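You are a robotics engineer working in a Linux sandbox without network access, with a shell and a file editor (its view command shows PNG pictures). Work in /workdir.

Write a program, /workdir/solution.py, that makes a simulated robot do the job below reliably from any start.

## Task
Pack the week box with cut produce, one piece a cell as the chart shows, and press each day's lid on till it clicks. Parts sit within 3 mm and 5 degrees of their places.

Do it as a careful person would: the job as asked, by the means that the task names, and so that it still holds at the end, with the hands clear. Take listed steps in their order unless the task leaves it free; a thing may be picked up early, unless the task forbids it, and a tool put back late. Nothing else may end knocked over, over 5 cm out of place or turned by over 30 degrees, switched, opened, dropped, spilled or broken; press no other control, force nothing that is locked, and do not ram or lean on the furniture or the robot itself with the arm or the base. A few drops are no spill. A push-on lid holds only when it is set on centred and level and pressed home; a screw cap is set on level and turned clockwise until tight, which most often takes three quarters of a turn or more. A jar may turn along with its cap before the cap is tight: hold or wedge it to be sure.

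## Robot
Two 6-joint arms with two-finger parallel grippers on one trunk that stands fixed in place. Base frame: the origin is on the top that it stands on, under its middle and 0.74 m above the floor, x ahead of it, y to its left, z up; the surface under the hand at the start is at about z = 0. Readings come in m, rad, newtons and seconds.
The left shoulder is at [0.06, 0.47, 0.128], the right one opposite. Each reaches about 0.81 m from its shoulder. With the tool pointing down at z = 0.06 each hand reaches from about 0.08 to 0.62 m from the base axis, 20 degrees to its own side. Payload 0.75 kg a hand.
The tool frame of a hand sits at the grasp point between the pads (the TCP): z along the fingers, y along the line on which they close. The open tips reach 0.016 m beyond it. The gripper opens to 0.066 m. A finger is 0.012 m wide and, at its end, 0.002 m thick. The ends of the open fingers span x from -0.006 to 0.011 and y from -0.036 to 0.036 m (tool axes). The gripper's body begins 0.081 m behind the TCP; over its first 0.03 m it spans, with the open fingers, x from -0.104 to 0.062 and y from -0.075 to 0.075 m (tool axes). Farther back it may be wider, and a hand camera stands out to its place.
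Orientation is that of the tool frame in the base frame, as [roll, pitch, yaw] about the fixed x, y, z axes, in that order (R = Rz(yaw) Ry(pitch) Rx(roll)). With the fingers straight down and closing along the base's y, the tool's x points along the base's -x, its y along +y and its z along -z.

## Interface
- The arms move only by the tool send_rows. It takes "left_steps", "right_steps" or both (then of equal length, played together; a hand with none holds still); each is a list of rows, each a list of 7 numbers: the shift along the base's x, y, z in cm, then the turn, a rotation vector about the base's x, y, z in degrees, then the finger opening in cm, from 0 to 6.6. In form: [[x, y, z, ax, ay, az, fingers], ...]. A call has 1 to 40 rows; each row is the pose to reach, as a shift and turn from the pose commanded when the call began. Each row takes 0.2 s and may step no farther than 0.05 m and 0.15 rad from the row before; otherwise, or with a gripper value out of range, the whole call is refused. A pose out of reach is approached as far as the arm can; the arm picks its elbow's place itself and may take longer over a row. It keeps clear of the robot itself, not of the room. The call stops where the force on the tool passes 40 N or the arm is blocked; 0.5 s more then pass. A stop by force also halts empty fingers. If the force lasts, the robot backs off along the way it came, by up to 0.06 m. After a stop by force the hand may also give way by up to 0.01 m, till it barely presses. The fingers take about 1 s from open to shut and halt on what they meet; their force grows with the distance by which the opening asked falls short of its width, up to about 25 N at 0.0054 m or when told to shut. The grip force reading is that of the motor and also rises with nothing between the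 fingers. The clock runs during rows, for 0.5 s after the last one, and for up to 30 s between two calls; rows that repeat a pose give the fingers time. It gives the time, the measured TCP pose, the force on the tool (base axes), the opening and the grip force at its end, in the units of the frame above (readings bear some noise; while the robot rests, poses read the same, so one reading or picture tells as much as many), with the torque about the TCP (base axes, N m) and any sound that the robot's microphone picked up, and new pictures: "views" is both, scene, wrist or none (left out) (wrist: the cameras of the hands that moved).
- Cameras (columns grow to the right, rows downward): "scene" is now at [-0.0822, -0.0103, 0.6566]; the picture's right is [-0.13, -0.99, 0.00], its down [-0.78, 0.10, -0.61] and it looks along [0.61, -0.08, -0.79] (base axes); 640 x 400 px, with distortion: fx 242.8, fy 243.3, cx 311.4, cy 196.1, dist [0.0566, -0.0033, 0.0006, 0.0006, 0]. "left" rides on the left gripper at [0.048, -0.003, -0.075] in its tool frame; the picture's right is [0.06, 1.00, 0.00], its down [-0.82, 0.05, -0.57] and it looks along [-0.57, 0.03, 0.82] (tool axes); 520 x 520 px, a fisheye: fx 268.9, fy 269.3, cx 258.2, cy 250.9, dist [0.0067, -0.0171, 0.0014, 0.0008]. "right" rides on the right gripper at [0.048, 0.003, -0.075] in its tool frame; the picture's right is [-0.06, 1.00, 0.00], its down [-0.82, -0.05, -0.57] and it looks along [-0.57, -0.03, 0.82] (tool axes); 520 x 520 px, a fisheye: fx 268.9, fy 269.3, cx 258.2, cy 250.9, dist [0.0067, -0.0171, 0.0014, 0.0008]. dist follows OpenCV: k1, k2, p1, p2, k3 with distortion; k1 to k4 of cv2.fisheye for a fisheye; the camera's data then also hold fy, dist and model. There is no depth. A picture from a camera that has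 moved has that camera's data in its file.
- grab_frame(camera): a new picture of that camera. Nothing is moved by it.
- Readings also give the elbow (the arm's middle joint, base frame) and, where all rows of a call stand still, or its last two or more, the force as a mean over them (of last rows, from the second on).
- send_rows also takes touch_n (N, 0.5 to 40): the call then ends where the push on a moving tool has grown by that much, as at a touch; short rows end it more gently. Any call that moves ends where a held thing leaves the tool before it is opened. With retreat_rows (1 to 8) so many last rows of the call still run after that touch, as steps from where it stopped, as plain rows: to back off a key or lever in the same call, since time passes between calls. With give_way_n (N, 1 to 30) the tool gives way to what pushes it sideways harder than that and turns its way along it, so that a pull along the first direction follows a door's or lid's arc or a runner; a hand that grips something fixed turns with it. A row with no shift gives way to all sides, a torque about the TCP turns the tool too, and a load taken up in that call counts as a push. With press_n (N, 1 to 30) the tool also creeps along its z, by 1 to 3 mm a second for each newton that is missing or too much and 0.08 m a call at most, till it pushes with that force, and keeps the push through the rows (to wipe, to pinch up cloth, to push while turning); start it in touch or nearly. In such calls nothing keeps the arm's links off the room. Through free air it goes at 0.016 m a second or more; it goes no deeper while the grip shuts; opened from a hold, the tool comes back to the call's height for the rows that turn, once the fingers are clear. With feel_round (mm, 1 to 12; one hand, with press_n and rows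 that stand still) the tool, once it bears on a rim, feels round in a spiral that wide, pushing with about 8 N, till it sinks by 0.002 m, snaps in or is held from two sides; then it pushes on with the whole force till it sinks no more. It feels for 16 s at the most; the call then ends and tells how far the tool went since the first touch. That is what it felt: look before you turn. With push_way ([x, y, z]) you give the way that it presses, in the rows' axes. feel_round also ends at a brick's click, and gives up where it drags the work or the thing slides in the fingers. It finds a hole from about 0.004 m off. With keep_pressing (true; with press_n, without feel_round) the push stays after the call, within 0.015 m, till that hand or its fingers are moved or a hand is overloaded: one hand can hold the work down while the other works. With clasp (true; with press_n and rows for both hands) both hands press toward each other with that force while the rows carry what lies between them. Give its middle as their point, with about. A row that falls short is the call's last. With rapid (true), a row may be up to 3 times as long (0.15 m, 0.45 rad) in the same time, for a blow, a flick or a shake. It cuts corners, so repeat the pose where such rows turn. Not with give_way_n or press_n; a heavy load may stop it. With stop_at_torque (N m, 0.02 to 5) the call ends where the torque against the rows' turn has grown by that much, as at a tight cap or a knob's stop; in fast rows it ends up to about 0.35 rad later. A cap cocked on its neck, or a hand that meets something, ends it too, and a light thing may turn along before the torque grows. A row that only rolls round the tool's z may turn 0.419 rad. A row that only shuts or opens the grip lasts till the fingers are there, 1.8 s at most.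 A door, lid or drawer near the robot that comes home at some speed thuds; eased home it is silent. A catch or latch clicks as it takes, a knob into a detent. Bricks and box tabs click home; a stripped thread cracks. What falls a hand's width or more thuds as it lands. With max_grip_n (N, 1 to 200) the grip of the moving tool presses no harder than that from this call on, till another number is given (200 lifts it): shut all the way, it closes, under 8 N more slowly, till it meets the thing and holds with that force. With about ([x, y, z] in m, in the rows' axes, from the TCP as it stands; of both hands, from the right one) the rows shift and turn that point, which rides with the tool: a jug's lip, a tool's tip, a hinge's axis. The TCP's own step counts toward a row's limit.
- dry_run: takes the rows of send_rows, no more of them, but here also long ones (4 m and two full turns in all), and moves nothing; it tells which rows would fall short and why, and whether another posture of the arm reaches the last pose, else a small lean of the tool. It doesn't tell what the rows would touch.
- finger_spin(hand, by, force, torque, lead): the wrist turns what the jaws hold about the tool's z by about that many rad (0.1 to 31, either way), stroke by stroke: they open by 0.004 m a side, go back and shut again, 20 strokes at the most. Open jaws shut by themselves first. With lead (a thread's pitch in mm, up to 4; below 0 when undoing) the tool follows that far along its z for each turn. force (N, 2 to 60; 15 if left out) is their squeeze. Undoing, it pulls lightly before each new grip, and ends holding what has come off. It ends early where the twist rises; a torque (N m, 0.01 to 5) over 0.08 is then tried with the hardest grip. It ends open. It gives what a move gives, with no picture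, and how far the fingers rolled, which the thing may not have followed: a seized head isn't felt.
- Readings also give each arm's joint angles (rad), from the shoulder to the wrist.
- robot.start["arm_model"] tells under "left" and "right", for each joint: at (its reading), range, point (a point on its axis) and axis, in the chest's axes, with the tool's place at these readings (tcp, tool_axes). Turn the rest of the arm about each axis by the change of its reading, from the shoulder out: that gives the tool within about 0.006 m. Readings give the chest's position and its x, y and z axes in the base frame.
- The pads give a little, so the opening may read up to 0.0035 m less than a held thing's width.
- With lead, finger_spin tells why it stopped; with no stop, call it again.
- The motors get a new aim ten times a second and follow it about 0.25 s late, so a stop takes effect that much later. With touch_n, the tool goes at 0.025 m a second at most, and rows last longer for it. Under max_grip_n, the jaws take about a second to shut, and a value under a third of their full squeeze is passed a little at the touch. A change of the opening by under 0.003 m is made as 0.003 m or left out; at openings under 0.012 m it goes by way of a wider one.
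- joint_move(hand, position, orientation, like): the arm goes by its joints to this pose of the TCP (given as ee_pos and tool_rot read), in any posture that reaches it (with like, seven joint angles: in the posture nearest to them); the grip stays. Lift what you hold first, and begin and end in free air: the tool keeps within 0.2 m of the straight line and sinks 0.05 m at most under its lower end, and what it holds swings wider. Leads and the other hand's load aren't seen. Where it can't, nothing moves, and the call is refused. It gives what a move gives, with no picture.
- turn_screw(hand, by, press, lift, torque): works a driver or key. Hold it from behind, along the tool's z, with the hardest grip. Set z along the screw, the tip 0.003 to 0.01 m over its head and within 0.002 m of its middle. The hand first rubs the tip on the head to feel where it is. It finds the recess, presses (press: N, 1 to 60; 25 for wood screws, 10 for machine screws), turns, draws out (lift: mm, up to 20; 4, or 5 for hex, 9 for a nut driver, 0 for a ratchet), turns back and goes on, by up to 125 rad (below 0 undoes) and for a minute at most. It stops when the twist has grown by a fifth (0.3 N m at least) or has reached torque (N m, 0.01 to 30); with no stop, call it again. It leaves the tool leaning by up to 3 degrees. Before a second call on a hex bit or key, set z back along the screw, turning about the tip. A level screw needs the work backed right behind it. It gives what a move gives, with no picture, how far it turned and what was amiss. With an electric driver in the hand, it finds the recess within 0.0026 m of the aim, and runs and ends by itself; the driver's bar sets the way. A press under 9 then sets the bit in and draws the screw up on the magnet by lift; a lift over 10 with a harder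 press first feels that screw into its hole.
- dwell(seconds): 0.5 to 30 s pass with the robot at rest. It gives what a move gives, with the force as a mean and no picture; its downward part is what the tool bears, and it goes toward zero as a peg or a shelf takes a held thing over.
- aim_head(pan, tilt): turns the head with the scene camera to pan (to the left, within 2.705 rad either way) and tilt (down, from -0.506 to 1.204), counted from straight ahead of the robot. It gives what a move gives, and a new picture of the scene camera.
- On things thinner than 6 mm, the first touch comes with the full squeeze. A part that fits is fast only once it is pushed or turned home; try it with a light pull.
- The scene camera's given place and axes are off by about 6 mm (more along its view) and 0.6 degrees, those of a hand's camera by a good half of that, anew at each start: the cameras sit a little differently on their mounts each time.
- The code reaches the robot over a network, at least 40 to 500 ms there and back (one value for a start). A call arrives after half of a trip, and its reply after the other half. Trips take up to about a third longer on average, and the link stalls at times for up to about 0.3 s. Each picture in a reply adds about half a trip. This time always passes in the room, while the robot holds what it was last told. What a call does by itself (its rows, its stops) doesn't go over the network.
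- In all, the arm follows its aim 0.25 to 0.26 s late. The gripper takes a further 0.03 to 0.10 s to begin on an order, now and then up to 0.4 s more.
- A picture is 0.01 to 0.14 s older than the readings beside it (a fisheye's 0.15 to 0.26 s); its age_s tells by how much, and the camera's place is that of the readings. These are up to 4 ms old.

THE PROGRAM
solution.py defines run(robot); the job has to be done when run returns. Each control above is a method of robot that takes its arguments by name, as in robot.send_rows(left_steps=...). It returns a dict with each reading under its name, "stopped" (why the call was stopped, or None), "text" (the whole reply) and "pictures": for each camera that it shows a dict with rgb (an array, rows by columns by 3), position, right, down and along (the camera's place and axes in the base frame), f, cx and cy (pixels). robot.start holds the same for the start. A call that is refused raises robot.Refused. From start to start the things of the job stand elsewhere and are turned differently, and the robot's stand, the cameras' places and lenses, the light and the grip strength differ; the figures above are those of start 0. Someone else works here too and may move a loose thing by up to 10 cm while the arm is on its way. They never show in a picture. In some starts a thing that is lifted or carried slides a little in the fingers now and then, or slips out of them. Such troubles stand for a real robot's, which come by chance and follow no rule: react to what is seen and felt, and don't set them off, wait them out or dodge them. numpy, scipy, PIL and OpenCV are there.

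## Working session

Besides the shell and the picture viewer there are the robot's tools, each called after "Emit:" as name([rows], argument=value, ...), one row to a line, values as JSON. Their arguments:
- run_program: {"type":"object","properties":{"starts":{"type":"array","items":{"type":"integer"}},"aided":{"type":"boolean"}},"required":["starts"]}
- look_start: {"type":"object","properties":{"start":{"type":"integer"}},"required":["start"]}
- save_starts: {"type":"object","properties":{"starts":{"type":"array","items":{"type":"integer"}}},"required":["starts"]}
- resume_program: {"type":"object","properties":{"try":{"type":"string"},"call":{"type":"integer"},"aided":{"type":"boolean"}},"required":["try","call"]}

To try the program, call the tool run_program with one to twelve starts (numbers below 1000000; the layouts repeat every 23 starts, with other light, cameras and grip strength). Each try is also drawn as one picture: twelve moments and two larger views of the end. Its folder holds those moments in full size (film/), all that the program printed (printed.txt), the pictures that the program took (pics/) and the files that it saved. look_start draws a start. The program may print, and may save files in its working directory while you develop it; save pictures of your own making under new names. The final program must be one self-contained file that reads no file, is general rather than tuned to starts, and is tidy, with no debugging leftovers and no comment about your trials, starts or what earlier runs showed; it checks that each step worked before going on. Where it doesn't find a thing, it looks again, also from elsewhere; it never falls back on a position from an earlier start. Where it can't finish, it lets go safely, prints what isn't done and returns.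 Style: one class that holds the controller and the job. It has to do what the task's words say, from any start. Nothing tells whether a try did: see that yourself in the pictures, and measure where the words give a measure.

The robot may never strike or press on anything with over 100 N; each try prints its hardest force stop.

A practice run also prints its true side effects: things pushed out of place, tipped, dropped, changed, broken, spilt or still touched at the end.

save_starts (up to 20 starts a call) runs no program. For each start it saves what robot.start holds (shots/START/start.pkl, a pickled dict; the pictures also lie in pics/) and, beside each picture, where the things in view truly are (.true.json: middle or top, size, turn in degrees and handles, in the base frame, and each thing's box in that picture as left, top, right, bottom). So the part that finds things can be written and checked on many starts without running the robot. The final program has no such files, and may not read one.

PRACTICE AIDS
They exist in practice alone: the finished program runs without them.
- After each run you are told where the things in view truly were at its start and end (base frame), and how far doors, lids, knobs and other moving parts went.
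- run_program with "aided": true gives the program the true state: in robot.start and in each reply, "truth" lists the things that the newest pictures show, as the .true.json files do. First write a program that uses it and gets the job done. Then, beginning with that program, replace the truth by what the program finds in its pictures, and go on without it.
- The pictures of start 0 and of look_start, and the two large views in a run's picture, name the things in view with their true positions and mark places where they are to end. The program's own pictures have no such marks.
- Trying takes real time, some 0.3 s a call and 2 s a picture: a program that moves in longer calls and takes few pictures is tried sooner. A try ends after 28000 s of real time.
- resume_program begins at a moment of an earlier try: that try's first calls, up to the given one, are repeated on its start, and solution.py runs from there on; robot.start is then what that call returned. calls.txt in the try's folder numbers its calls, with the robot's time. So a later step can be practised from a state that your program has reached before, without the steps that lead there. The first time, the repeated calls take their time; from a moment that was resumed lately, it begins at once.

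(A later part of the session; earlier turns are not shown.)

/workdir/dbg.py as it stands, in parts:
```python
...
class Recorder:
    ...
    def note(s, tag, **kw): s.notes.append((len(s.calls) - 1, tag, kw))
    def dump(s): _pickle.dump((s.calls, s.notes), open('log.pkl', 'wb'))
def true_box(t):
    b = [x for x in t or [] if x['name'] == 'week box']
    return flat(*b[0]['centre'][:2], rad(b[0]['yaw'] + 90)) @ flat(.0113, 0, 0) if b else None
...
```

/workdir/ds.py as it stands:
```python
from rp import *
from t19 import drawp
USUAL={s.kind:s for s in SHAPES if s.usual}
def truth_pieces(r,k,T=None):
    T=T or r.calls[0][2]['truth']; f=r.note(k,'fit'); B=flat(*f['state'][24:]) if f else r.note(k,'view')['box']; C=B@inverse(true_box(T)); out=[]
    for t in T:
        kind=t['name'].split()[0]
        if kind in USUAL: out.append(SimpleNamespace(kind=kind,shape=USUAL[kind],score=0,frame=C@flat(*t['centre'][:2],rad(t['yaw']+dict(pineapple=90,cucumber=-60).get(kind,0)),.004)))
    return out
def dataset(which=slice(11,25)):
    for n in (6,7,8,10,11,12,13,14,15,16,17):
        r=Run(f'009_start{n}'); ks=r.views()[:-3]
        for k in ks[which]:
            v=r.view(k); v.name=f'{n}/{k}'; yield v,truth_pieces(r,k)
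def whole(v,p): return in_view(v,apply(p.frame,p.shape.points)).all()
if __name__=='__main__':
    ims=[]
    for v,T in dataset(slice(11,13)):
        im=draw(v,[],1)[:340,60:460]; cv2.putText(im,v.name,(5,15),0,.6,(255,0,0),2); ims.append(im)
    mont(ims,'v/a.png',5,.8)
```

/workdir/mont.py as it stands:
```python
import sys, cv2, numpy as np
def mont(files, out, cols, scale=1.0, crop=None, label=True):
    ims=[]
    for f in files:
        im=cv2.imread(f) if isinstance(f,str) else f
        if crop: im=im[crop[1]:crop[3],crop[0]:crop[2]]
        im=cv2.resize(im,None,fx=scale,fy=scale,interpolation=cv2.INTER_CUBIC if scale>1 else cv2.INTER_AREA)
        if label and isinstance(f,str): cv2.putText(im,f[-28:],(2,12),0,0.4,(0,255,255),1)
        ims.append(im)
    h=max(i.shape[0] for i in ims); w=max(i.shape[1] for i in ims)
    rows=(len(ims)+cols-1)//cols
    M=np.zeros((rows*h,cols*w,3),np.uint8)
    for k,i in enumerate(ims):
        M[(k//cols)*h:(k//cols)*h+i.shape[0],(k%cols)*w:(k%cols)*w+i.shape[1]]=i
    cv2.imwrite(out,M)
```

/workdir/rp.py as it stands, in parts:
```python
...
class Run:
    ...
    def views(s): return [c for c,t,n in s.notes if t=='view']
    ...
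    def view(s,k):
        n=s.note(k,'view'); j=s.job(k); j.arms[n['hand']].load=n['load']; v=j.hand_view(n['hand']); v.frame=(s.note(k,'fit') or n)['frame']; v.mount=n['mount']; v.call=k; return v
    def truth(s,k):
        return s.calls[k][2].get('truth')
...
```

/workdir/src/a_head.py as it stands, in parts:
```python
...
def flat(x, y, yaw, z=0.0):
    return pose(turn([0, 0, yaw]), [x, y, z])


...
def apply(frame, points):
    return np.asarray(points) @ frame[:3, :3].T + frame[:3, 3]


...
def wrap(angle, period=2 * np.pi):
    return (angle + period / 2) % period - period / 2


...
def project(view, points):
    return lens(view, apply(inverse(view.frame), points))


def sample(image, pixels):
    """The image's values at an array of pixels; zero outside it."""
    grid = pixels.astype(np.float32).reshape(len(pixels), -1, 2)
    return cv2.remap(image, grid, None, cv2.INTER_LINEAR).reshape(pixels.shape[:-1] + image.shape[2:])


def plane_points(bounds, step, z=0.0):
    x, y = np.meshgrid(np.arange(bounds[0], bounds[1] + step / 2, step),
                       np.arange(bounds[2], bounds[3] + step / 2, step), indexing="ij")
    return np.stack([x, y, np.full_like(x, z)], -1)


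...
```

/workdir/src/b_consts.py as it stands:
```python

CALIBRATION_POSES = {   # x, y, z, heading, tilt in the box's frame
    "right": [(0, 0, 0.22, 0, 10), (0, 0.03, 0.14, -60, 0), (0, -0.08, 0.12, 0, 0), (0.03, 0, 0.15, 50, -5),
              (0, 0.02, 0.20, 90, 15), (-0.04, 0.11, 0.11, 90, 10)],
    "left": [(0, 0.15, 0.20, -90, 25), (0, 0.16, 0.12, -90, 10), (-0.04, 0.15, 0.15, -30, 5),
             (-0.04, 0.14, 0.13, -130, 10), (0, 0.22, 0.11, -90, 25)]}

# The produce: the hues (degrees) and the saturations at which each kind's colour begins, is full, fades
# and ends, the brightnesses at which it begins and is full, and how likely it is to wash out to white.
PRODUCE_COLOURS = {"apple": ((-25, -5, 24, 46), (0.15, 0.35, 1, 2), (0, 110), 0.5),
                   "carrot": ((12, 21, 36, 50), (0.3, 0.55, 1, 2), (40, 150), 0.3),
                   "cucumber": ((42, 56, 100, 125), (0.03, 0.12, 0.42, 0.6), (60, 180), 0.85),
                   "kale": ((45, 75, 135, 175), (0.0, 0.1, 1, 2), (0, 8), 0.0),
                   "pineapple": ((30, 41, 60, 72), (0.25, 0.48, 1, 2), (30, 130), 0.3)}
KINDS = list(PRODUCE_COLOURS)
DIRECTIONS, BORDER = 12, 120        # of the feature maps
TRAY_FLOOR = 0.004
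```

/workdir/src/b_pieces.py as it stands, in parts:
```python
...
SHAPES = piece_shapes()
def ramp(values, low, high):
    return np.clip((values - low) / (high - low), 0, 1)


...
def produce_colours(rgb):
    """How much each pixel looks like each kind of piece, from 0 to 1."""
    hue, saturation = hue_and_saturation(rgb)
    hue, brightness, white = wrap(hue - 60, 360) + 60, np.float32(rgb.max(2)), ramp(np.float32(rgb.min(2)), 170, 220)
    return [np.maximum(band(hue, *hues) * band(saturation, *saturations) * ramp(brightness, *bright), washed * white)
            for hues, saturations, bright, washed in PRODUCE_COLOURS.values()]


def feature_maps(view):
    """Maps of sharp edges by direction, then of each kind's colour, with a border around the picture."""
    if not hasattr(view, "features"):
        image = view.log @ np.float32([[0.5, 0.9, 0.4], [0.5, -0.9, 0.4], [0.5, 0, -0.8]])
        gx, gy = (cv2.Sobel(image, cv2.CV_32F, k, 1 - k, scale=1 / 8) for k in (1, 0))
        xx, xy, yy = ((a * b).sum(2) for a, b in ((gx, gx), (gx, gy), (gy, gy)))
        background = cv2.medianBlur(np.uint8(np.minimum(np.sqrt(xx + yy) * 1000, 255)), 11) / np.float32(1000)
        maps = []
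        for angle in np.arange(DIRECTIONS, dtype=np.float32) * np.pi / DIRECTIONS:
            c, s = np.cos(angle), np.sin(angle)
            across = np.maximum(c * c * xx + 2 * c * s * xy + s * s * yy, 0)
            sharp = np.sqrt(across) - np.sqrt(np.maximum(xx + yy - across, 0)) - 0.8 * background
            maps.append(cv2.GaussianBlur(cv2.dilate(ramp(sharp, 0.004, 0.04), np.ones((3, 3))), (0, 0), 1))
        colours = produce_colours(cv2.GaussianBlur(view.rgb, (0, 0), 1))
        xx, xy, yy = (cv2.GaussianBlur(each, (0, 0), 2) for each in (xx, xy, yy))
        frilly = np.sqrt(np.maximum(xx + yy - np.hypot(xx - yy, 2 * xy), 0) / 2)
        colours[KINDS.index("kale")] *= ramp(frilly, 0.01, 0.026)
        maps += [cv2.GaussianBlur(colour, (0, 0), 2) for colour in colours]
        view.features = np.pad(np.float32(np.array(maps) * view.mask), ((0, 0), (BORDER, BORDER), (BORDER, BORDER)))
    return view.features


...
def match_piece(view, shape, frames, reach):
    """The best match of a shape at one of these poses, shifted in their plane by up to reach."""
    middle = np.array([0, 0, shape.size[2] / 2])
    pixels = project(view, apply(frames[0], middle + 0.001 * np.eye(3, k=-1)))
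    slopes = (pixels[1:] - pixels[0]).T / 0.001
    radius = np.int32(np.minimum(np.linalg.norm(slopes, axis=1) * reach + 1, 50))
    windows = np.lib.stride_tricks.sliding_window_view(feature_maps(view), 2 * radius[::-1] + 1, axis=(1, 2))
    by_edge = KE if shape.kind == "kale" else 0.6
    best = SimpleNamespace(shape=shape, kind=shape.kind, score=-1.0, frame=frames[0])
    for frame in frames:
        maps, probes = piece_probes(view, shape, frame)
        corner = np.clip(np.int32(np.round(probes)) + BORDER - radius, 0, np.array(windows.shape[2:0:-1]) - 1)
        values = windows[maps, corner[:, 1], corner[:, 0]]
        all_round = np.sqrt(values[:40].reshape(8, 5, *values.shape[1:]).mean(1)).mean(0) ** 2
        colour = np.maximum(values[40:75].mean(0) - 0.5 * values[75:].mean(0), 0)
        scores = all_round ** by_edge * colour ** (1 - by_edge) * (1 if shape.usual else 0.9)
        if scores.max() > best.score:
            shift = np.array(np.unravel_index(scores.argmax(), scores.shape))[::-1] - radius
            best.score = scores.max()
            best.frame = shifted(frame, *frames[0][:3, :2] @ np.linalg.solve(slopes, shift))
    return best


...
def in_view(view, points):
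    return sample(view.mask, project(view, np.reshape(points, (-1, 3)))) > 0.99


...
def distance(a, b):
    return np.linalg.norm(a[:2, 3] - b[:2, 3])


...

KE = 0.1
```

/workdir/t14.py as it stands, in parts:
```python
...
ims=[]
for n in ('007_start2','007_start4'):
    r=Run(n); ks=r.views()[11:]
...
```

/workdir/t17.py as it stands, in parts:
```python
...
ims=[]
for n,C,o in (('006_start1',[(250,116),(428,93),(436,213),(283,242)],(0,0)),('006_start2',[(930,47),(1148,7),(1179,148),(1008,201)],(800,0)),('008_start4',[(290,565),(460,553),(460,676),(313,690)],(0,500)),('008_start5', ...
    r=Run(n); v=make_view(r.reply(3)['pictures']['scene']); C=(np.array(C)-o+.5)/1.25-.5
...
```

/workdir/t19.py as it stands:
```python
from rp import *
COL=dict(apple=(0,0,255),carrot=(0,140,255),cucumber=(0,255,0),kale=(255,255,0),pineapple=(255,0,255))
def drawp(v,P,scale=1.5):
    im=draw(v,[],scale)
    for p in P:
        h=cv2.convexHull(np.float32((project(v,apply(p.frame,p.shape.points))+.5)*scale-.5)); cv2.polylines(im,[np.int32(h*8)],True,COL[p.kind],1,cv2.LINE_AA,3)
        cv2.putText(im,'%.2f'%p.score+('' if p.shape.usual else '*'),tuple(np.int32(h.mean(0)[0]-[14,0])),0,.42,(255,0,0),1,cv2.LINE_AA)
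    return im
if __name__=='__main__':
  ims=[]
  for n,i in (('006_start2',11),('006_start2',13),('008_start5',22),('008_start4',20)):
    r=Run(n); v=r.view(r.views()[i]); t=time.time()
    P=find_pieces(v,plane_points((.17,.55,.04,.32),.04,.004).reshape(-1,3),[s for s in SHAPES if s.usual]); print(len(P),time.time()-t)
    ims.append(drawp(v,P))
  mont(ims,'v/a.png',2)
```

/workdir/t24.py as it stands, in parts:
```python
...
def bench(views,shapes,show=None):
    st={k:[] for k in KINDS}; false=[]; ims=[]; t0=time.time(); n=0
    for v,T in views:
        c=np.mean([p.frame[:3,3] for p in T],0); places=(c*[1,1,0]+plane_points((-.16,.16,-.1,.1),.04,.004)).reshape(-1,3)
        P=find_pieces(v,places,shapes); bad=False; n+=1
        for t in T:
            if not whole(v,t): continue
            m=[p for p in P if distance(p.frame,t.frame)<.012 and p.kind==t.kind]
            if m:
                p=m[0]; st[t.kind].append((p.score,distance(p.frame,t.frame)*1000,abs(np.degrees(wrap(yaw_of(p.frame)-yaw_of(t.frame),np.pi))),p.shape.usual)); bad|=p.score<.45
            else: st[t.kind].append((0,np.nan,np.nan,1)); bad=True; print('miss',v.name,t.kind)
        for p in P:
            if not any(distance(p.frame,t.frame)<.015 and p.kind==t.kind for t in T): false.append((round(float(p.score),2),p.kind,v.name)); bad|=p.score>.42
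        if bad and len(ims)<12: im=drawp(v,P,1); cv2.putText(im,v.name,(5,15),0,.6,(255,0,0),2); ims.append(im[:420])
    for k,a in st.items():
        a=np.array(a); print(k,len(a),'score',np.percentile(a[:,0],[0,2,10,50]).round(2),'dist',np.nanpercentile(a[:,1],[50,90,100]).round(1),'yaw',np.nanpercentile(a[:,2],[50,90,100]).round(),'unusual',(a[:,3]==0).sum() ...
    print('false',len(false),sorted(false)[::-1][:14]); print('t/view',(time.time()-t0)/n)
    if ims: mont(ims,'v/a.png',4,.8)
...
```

View /workdir/v/a.png

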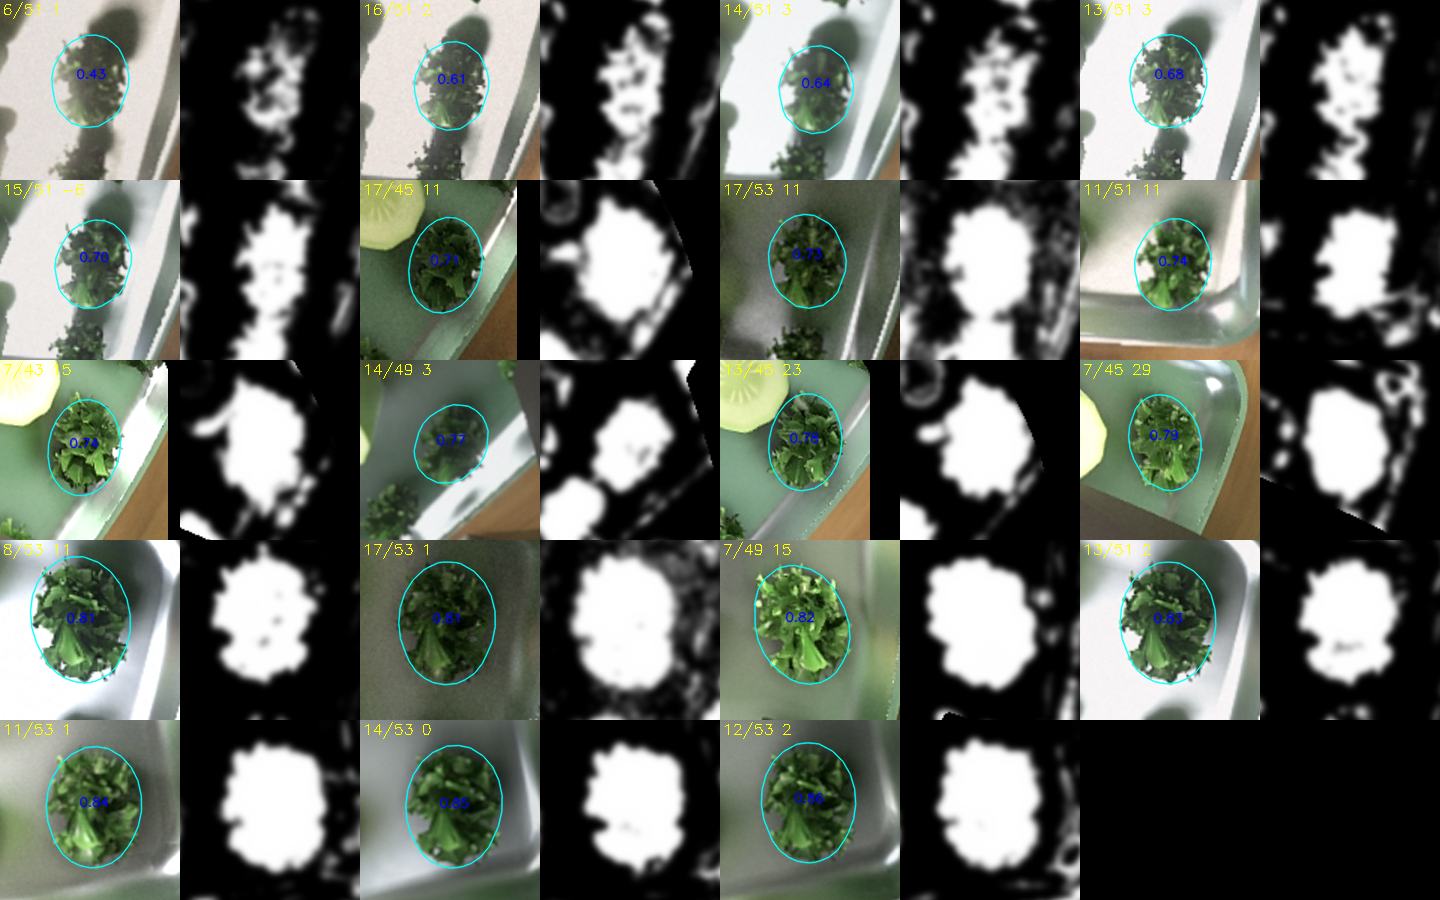

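```bash
cd /workdir && python3 - <<'EOF'
s=open('/workdir/src/b_pieces.py').read()
s=s.replace('ramp(frilly, 0.01, 0.026)','ramp(frilly - np.median(frilly[view.mask > 0]), 0.005, 0.021)').replace('by_edge = KE if','by_edge = 0.15 if').replace('\nKE = 0.1\n','')
open('/workdir/src/b_pieces.py','w').write(s)
EOF
cat > t26.py <<'EOF'
from t24 import *
def glare():
    for n in ('006_start2','007_start2','008_start4','008_start5'):
        r=Run(n); 
        for k in r.views()[11:]:
            T=r.truth(k) or []
            if not true_box(r.calls[0][2]['truth']) is None:
                try: v=r.view(k)
                except Exception as e: continue
                v.name=f'{n[:3]}.{n[-1]}/{k}'
                P=truth_pieces(r,k,[t for t in T if t['name']!='week box' and t['centre'][1]>-.01 and t['foot_top_z'][0]<.006 and t['tilt']<8]+[t for t in r.calls[0][2]['truth'] if t['name']=='week box'])
                if len(P)>8: yield v,P
U=[s for s in SHAPES if s.usual]
if sys.argv[1]=='g': bench(glare(),U)
else: bench(dataset(slice(int(sys.argv[1]),25,int(sys.argv[2]))),U)
EOF
(python3 t26.py g > /tmp/g.txt; cp v/a.png v/b.png) & sleep 1; sed 's#v/a.png#v/c.png#' t24.py > t24b.py; sed 's/from t24 /from t24b /' t26.py > t26b.py; python3 t26b.py 11 2; wait; cat /tmp/g.txt
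```

```text
miss 6/55 apple
miss 16/45 pineapple
apple 92 score [0.   0.52 0.63 0.76] dist [1.7 3.  9.2] yaw [ 3. 12. 62.] unusual 0
carrot 123 score [0.49 0.54 0.65 0.8 ] dist [2.  3.7 5. ] yaw [1. 3. 5.] unusual 0
cucumber 119 score [0.54 0.56 0.65 0.83] dist [1.3 3.  6.6] yaw [15. 36. 70.] unusual 0
kale 103 score [0.51 0.59 0.64 0.74] dist [ 3.2  7.  10.6] yaw [20. 37. 51.] unusual 0
pineapple 111 score [0.   0.53 0.65 0.78] dist [1.4 2.9 9.9] yaw [ 1.  4. 87.] unusual 0
false 158 [(0.56, 'kale', '7/29'), (0.54, 'apple', '16/49'), (0.54, 'apple', '15/49'), (0.53, 'kale', '17/33'), (0.53, 'carrot', '16/45'), (0.52, 'kale', '17/41'), (0.51, 'carrot', '10/49'), (0.5, 'pineapple', '6/55'), (0.5, 'cucumber', '7/33'), (0.5, 'carrot', '16/49'), (0.49, 'kale', '11/29'), (0.48, 'cucumber', '11/33'), (0.48, 'apple', '14/49'), (0.47, 'carrot', '6/49')]
t/view 1.9590117621731449
miss 006.2/33 carrot
miss 006.2/33 carrot
miss 006.2/37 kale
miss 006.2/47 pineapple
miss 006.2/53 carrot
miss 007.2/59 cucumber
miss 007.2/109 carrot
miss 008.4/29 pineapple
miss 008.4/29 carrot
miss 008.4/33 cucumber
miss 008.4/35 pineapple
miss 008.4/35 pineapple
miss 008.4/37 pineapple
miss 008.4/37 pineapple
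miss 008.4/37 pineapple
miss 008.4/39 pineapple
miss 008.4/41 carrot
miss 008.4/41 cucumber
miss 008.4/43 carrot
miss 008.4/43 apple
miss 008.4/43 carrot
miss 008.4/43 pineapple
miss 008.4/43 carrot
miss 008.4/45 kale
miss 008.4/45 carrot
miss 008.4/55 pineapple
miss 008.4/80 pineapple
miss 008.4/108 kale
miss 008.4/113 kale
miss 008.4/117 kale
miss 008.4/117 kale
miss 008.4/119 kale
miss 008.4/130 kale
miss 008.4/135 kale
miss 008.4/138 kale
miss 008.4/146 carrot
miss 008.5/29 pineapple
miss 008.5/29 pineapple
miss 008.5/29 carrot
miss 008.5/33 carrot
miss 008.5/33 cucumber
miss 008.5/33 carrot
miss 008.5/35 pineapple
miss 008.5/35 pineapple
miss 008.5/35 pineapple
miss 008.5/35 carrot
miss 008.5/37 pineapple
miss 008.5/37 pineapple
miss 008.5/41 carrot
miss 008.5/41 carrot
miss 008.5/41 cucumber
miss 008.5/43 carrot
miss 008.5/43 pineapple
miss 008.5/43 carrot
miss 008.5/47 pineapple
miss 008.5/104 kale
miss 008.5/104 kale
miss 008.5/110 kale
miss 008.5/110 kale
miss 008.5/114 kale
miss 008.5/114 kale
miss 008.5/125 kale
miss 008.5/127 kale
miss 008.5/127 kale
miss 008.5/132 kale
miss 008.5/135 kale
miss 008.5/135 kale
miss 008.5/170 cucumber
miss 008.5/170 carrot
miss 008.5/183 carrot
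miss 008.5/192 carrot
miss 008.5/194 carrot
apple 168 score [0.   0.45 0.5  0.64] dist [2.2 3.6 8.9] yaw [ 2.  8. 84.] unusual 0
carrot 149 score [0.   0.   0.   0.65] dist [3.1 5.1 7.7] yaw [2. 3. 7.] unusual 0
cucumber 118 score [0.   0.   0.43 0.71] dist [2.1 4.3 8.6] yaw [17. 45. 80.] unusual 0
kale 149 score [0.   0.   0.   0.68] dist [ 3.   8.4 11.7] yaw [16. 52. 88.] unusual 0
pineapple 166 score [0.   0.   0.   0.67] dist [ 2.5  3.9 10.4] yaw [ 1.  4. 88.] unusual 0
false 537 [(0.82, 'pineapple', '006.2/33'), (0.73, 'pineapple', '006.2/33'), (0.7, 'kale', '007.2/76'), (0.69, 'kale', '008.4/190'), (0.68, 'kale', '008.4/179'), (0.67, 'apple', '006.2/53'), (0.66, 'kale', '008.4/39'), (0.66, 'kale', '008.4/201'), (0.66, 'carrot', '008.5/194'), (0.66, 'carrot', '008.5/188'), (0.65, 'kale', '008.5/29'), (0.64, 'carrot', '008.5/183'), (0.64, 'apple', '008.4/29'), (0.63, 'pineapple', '008.4/29')]
t/view 1.7673557589513174
```

View /workdir/v/b.png

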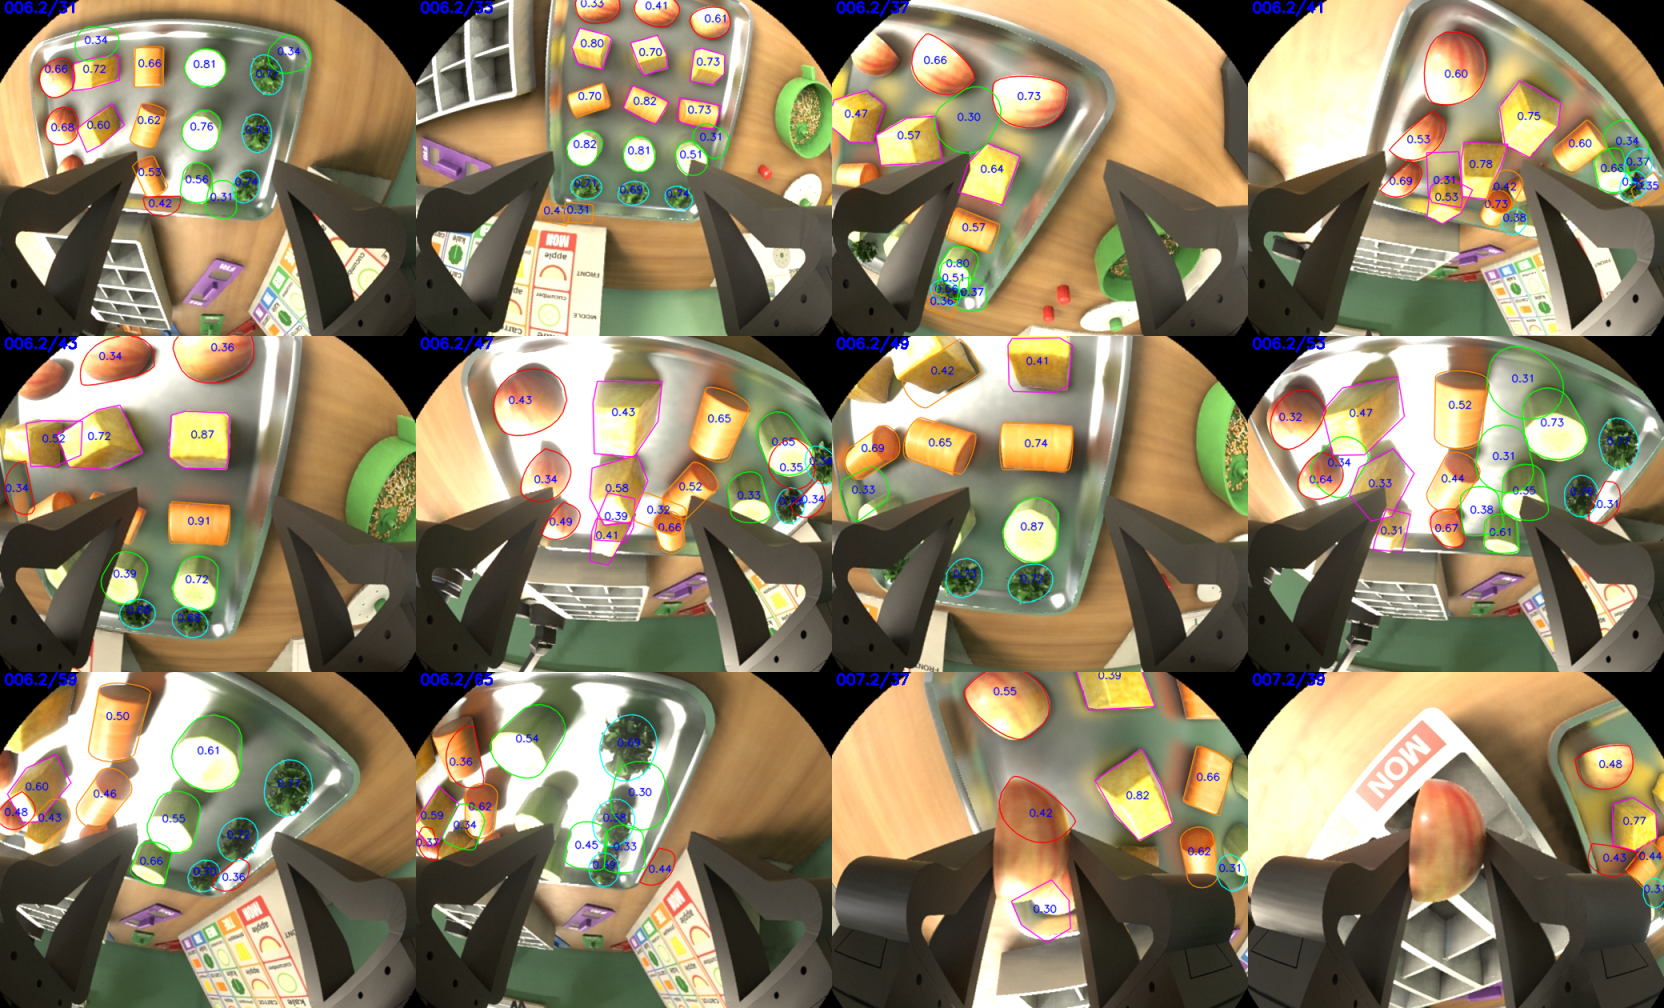

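```bash
cd /workdir && cat > t27.py <<'EOF'
from ds import *
def glare():
    for n in ('006_start2','007_start2','008_start4','008_start5','006_start1','007_start4'):
        r=Run(n); 
        for k in r.views()[11:]:
            T=r.truth(k) or []
            try: v=r.view(k)
            except Exception as e: continue
            if r.note(k,'view')['width']<.04: continue
            v.name=f'{n[:3]}.{n[-1]}/{k}'
            P=truth_pieces(r,k,[t for t in T if t['name']!='week box' and t['centre'][1]>-.01 and t['foot_top_z'][0]<.006 and t['tilt']<8]+[t for t in r.calls[0][2]['truth'] if t['name']=='week box'])
            if len(P)>8: yield v,P
def steep(v,p,c=.8):
    d=p.frame[:3,3]+[0,0,.02]-v.frame[:3,3]; return -d[2]/np.linalg.norm(d)>c
if __name__=='__main__':
  import itertools
  cols={k:[] for k in KINDS+['other']}
  for v,T in itertools.chain(glare(),dataset()):
    occupied=np.zeros((520,520),np.uint8); rgb=cv2.GaussianBlur(v.rgb,(0,0),1)
    for p in T:
        if whole(v,p) and steep(v,p): q=match_piece(v,p.shape,[p.frame],.004)
        else: q=p
        h=np.int32(cv2.convexHull(np.float32(project(v,apply(q.frame,p.shape.points))))); cv2.fillConvexPoly(occupied,h,1)
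        if q is p: continue
        m=np.zeros((520,520),np.uint8); cv2.fillConvexPoly(m,h,1); m=cv2.erode(m,np.ones((5,5))); px=rgb[m>0]; cols[p.kind].append(px[np.random.choice(len(px),100)])
    c=np.mean([p.frame[:3,3] for p in T],0); occupied=cv2.dilate(occupied,np.ones((7,7)))
    P=c+plane_points((-.16,.16,-.1,.1),.012,0).reshape(-1,3)
    px=project(v,P)[in_view(v,P)].astype(int); px=px[occupied[px[:,1],px[:,0]]==0]; cols['other'].append(rgb[px[:,1],px[:,0]])
  cols={k:np.vstack(c) for k,c in cols.items()}; pickle.dump(cols,open('/tmp/cols.pkl','wb'))
  ims=[]
  for sel in (0,1):
    for k in ('apple','carrot','pineapple','other'):
      c=cols[k]; c=c[(c[:,0]>=246)==bool(sel)]
      hsv=cv2.cvtColor(np.float32(c)[None]/255,cv2.COLOR_RGB2HSV)[0]; im=np.full((300,400,3),255,np.uint8); H=(hsv[:,0]+20)%360
      for u in range(0,100,10): im[:,u*4]=200; cv2.putText(im,str(u-20),(u*4,298),0,.35,(0,0,0))
      for u in range(0,10,2): im[u*30]=200
      hist=np.histogram2d(299-hsv[:,1]*299,H*4,[75,100],[[0,300],[0,400]])[0]; hist=cv2.resize(np.sqrt(hist/np.sort(hist.ravel())[-8]).clip(0,1),(400,300),interpolation=0)
      im=(im*(1-hist[...,None])).astype(np.uint8); cv2.putText(im,k+(' clipped' if sel else '')+' %d'%len(c),(150,20),0,.5,(0,0,255)); ims.append(im)
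  mont(ims,'v/a.png',4,1)
EOF
python3 t27.py
```

```text
(no output)
```

View /workdir/v/a.png

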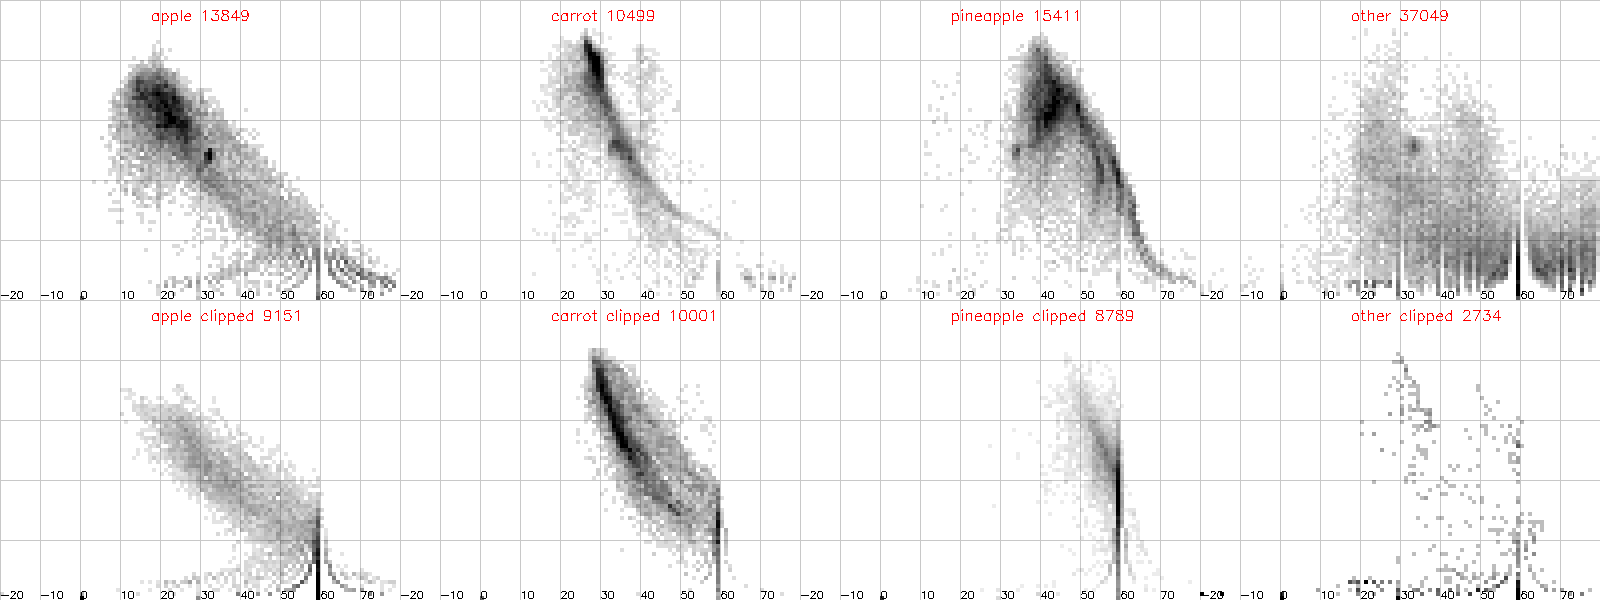

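```bash
cd /workdir && cat > t28.py <<'EOF'
from rp import *
cols=pickle.load(open('/tmp/cols.pkl','rb')); ims=[]
for sel in (0,1):
    for k in ('apple','carrot','pineapple','cucumber'):
      c=cols[k]
      hsv=cv2.cvtColor(np.float32(c)[None]/255,cv2.COLOR_RGB2HSV)[0]; im=np.full((300,400,3),255,np.uint8); G=c[:,1]/255.
      H=(hsv[:,0]+20-(sel*22*ramp(G,.5,1)))%360
      for u in range(0,100,10): im[:,u*4]=200; cv2.putText(im,str(u-20),(u*4,298),0,.35,(0,0,0))
      for u in range(0,10,2): im[u*30]=200
      hist=np.histogram2d(299-(hsv[:,1] if sel else G)*299,H*4,[75,100],[[0,300],[0,400]])[0]; hist=cv2.resize(np.sqrt(hist/np.sort(hist.ravel())[-20]).clip(0,1),(400,300),interpolation=0)
      im=(im*(1-hist[...,None])).astype(np.uint8); cv2.putText(im,k+(' sat v hue2' if sel else ' G v hue'),(150,20),0,.5,(0,0,255)); ims.append(im)
mont(ims,'v/a.png',4,1)
EOF
python3 t28.py
```

```text
(no output)
```

View /workdir/v/a.png

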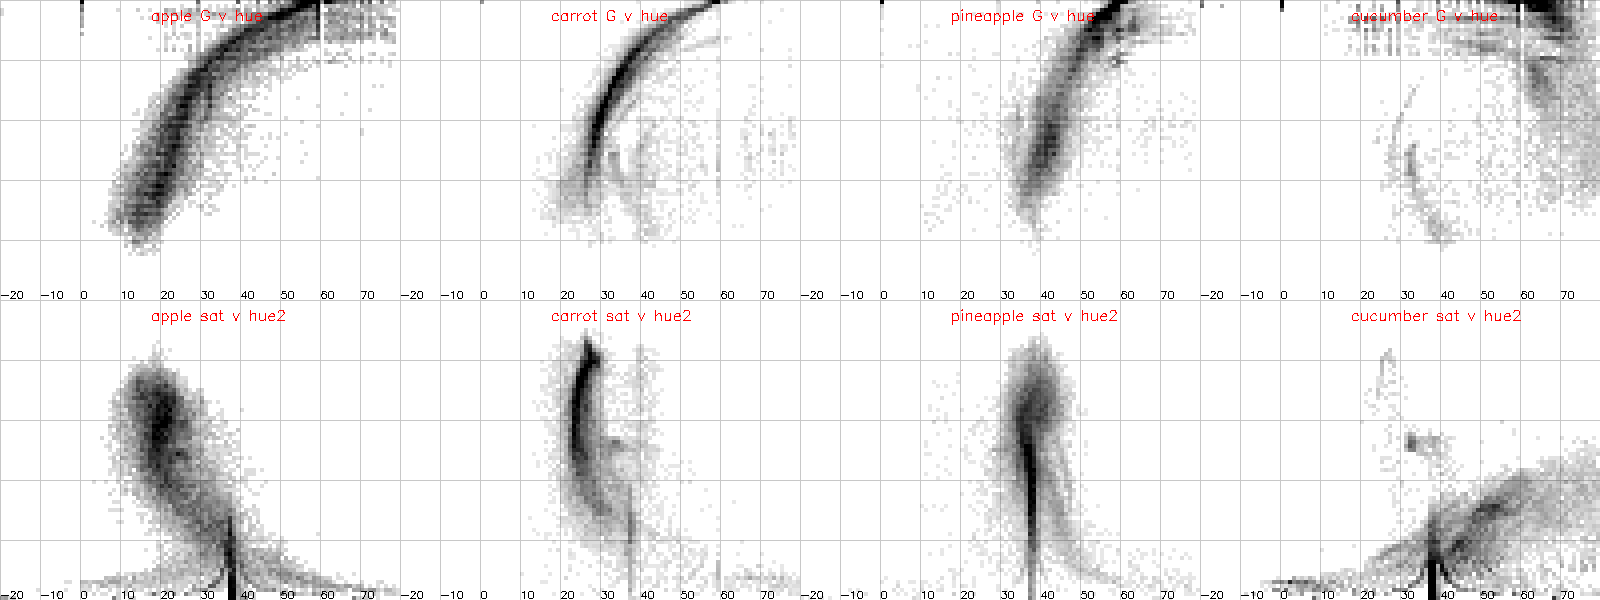

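```bash
cd /workdir && python3 - <<'EOF'
s=open('/workdir/src/b_consts.py').read()
a=s.index('PRODUCE_COLOURS ='); b=s.index('KINDS =')
s=s[:a]+'''PRODUCE_COLOURS = {"apple": ((-15, 3, 26, 42), (0.1, 0.28, 0.76, 0.95), (0, 110), 0.45),
                   "carrot": ((13, 20, 30, 39), (0.18, 0.42, 1, 2), (40, 150), 0.2),
                   "cucumber": ((30, 42, 100, 125), (0.03, 0.1, 0.36, 0.55), (50, 170), 0.85),
                   "kale": ((45, 75, 135, 175), (0.0, 0.1, 1, 2), (0, 8), 0.0),
                   "pineapple": ((28, 35, 48, 58), (0.2, 0.4, 1, 2), (30, 130), 0.25)}
'''+s[b:]
open('/workdir/src/b_consts.py','w').write(s)
s=open('/workdir/src/b_pieces.py').read()
s=s.replace('''    hue, brightness, white = wrap(hue - 60, 360) + 60, np.float32(rgb.max(2)), ramp(np.float32(rgb.min(2)), 170, 220)
''','''    rgb = np.float32(rgb)
    hue = wrap(hue - 60, 360) + 60 - 22 * ramp(rgb[..., 1], 128, 255)       # strong light turns red to yellow
    brightness, white = rgb.max(2), ramp(rgb.min(2), 170, 220)
''')
open('/workdir/src/b_pieces.py','w').write(s)
s=open('t24.py').read()
s=s.replace("from ds import *","from t27 import *").replace("if not whole(v,t): continue","if not whole(v,t) or not steep(v,t): continue").replace("if not any(distance(p.frame,t.frame)<.015 and p.kind==t.kind for t in T):","if steep(v,p) and not any(distance(p.frame,t.frame)<.015 and p.kind==t.kind for t in T):").replace("bad|=p.score>.42","bad|=p.score>.5").replace("'v/a.png'","show")
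s=s[:s.index("if __name__")]+'''if __name__=='__main__':
    U=[s for s in SHAPES if s.usual]
    if sys.argv[1]=='g': bench(((v,T) for v,T in glare() if sum(whole(v,t) and steep(v,t) for t in T)>2),U,'v/b.png')
    else: bench(dataset(slice(int(sys.argv[1]),25,int(sys.argv[2]))),U,'v/c.png')
'''
open('t24.py','w').write(s)
EOF
python3 t24.py g > /tmp/g.txt & python3 t24.py 11 2; wait; cat /tmp/g.txt | tail -25
```

```text
apple 74 score [0.53 0.66 0.72 0.81] dist [1.7 2.9 3.9] yaw [ 4.  9. 17.] unusual 0
carrot 91 score [0.54 0.67 0.73 0.88] dist [1.8 2.9 4.3] yaw [1. 3. 4.] unusual 0
cucumber 90 score [0.55 0.58 0.72 0.82] dist [1.3 2.8 3.9] yaw [17. 40. 70.] unusual 0
kale 58 score [0.63 0.64 0.71 0.76] dist [2.4 4.  7. ] yaw [20. 31. 41.] unusual 0
pineapple 100 score [0.5  0.57 0.7  0.83] dist [1.3 2.7 9.9] yaw [ 1.  4. 87.] unusual 0
false 94 [(0.56, 'kale', '7/29'), (0.51, 'cucumber', '7/33'), (0.48, 'kale', '11/29'), (0.47, 'pineapple', '6/55'), (0.46, 'kale', '10/33'), (0.46, 'cucumber', '7/29'), (0.44, 'kale', '7/29'), (0.44, 'kale', '13/33'), (0.44, 'apple', '16/29'), (0.43, 'apple', '13/29'), (0.42, 'kale', '7/49'), (0.42, 'kale', '12/33'), (0.42, 'cucumber', '7/29'), (0.42, 'cucumber', '17/29')]
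t/view 1.7933494084841246
miss 006.1/37 apple
miss 006.1/37 pineapple
miss 006.1/37 pineapple
miss 006.1/39 apple
miss 006.1/39 carrot
miss 006.1/39 pineapple
miss 006.1/39 pineapple
miss 006.1/45 cucumber
miss 006.1/45 carrot
miss 006.1/45 pineapple
miss 006.1/45 carrot
miss 006.1/51 kale
miss 006.1/51 cucumber
miss 006.1/51 carrot
miss 006.1/51 cucumber
miss 006.1/55 kale
miss 006.1/55 cucumber
miss 006.1/55 kale
apple 45 score [0.   0.   0.47 0.65] dist [2.4 3.  4.5] yaw [ 2.  6. 69.] unusual 0
carrot 51 score [0.   0.   0.   0.77] dist [2.4 4.1 5.1] yaw [1. 2. 2.] unusual 0
cucumber 33 score [0.   0.   0.   0.52] dist [2.4 4.2 6.6] yaw [26. 80. 80.] unusual 0
kale 23 score [0. 0. 0. 0.] dist [2.6 3.1 4.7] yaw [12. 22. 24.] unusual 0
pineapple 67 score [0.   0.   0.   0.75] dist [2.4 3.4 5.1] yaw [1. 3. 6.] unusual 0
false 93 [(0.95, 'carrot', '006.1/35'), (0.95, 'carrot', '006.1/33'), (0.95, 'carrot', '006.1/33'), (0.94, 'carrot', '006.1/29'), (0.93, 'carrot', '006.1/35'), (0.88, 'pineapple', '006.1/35'), (0.88, 'pineapple', '006.1/33'), (0.88, 'carrot', '006.1/35'), (0.87, 'pineapple', '006.1/33'), (0.85, 'cucumber', '006.1/35'), (0.85, 'cucumber', '006.1/33'), (0.84, 'cucumber', '006.1/35'), (0.82, 'cucumber', '006.1/33'), (0.8, 'carrot', '006.1/31')]
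t/view 2.218040493401614
```

View /workdir/v/b.png

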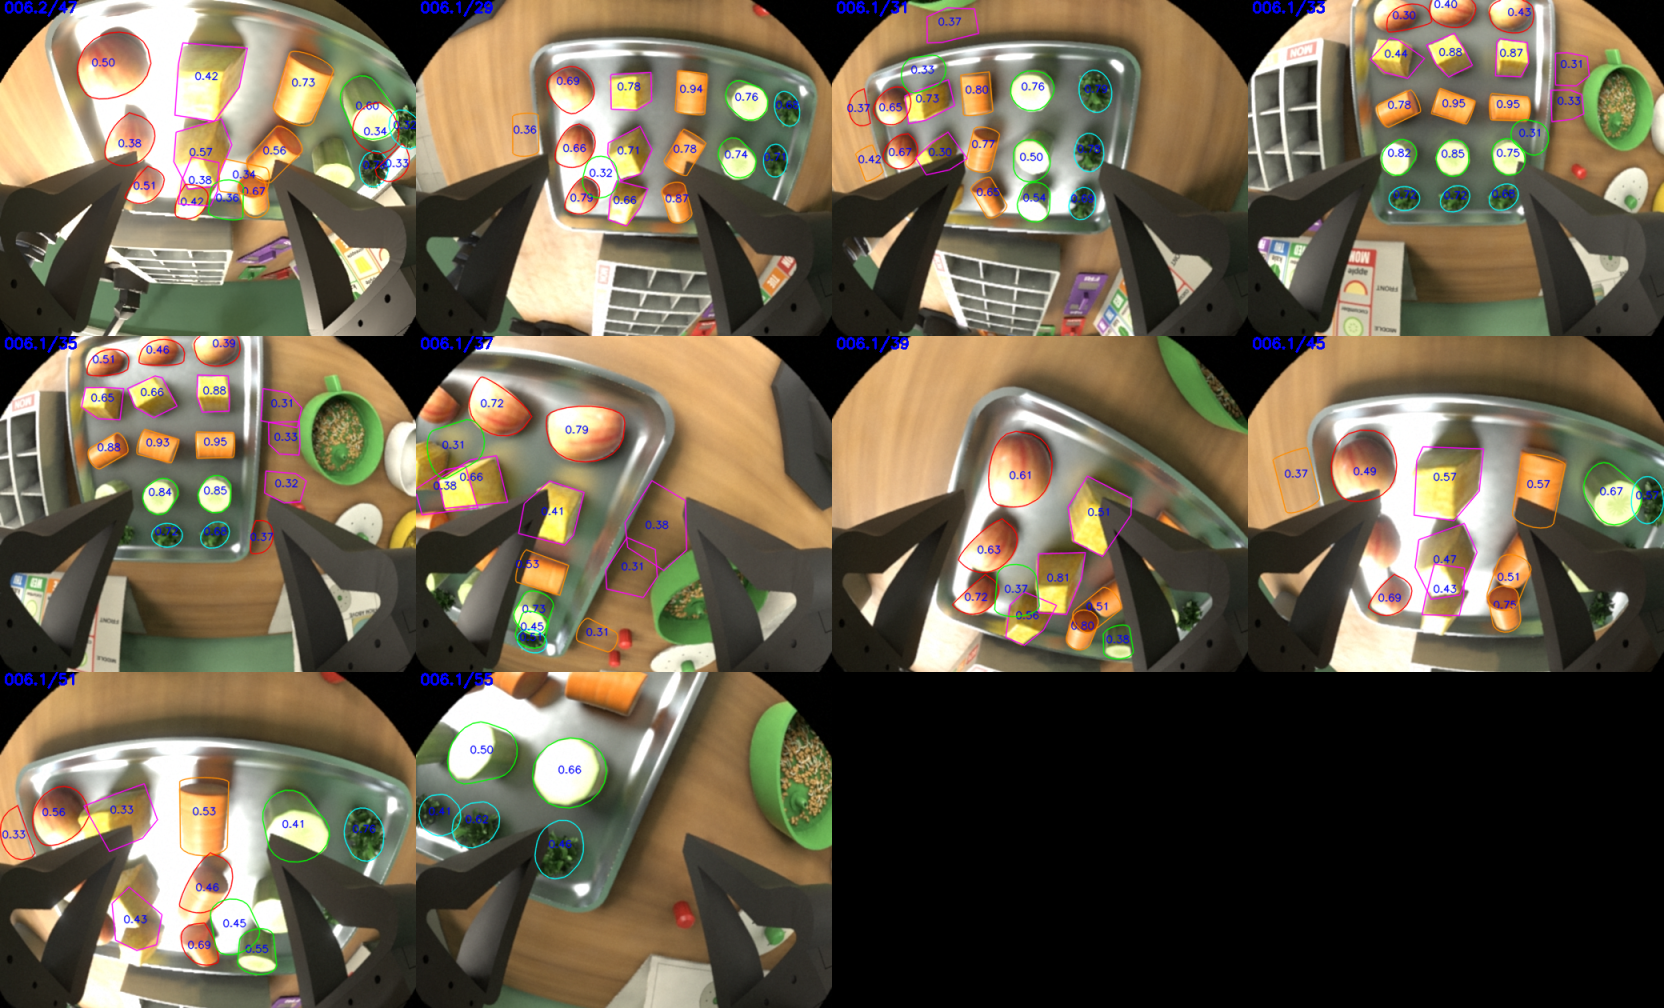

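```bash
cd /workdir && sed -i "s/,'006_start1','007_start4'/,'007_start4'/" t27.py && cat > t29.py <<'EOF'
from ds import *
ims=[]
for n in (8,12):
    r=Run(f'009_start{n}'); ks=r.views()
    for k in (ks[11],ks[12],ks[10]):
        v=r.view(k); T=truth_pieces(r,k); c=np.mean([p.frame[:3,3] for p in T],0)
        A=np.mean([p.frame[:3,3] for p in T if p.kind=='apple'],0); K=np.mean([p.frame[:3,3] for p in T if p.kind=='kale'],0); yaw=np.arctan2(*(K-A)[1::-1])
        F=flat(c[0],c[1],yaw,.02); P=plane_points((-.21,.21,-.15,.15),.0006)
        im=sample(v.rgb,project(v,apply(F,P)))[::-1,::-1,::-1].copy()
        for x in np.arange(-.2,.21,.02): cv2.line(im,(245,int(350-x/.0006)),(255,int(350-x/.0006)),(255,0,0))
        for y in np.arange(-.14,.15,.02): cv2.line(im,(int(250-y/.0006),345),(int(250-y/.0006),355),(255,0,0))
        ims.append(im); print(n,c,np.degrees(yaw))
mont(ims,'v/a.png',3,1)
EOF
python3 t29.py
```

```text
8 [0.3575 0.1797 0.004 ] 3.789490042984758
8 [0.3576 0.1796 0.004 ] 3.79590104183911
8 [0.358  0.1788 0.004 ] 3.7556130753886086
12 [0.3221 0.1739 0.004 ] -0.024676342012218227
12 [0.3219 0.1738 0.004 ] 0.008232811736802707
12 [0.3244 0.1739 0.004 ] -0.26463188408815563
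```

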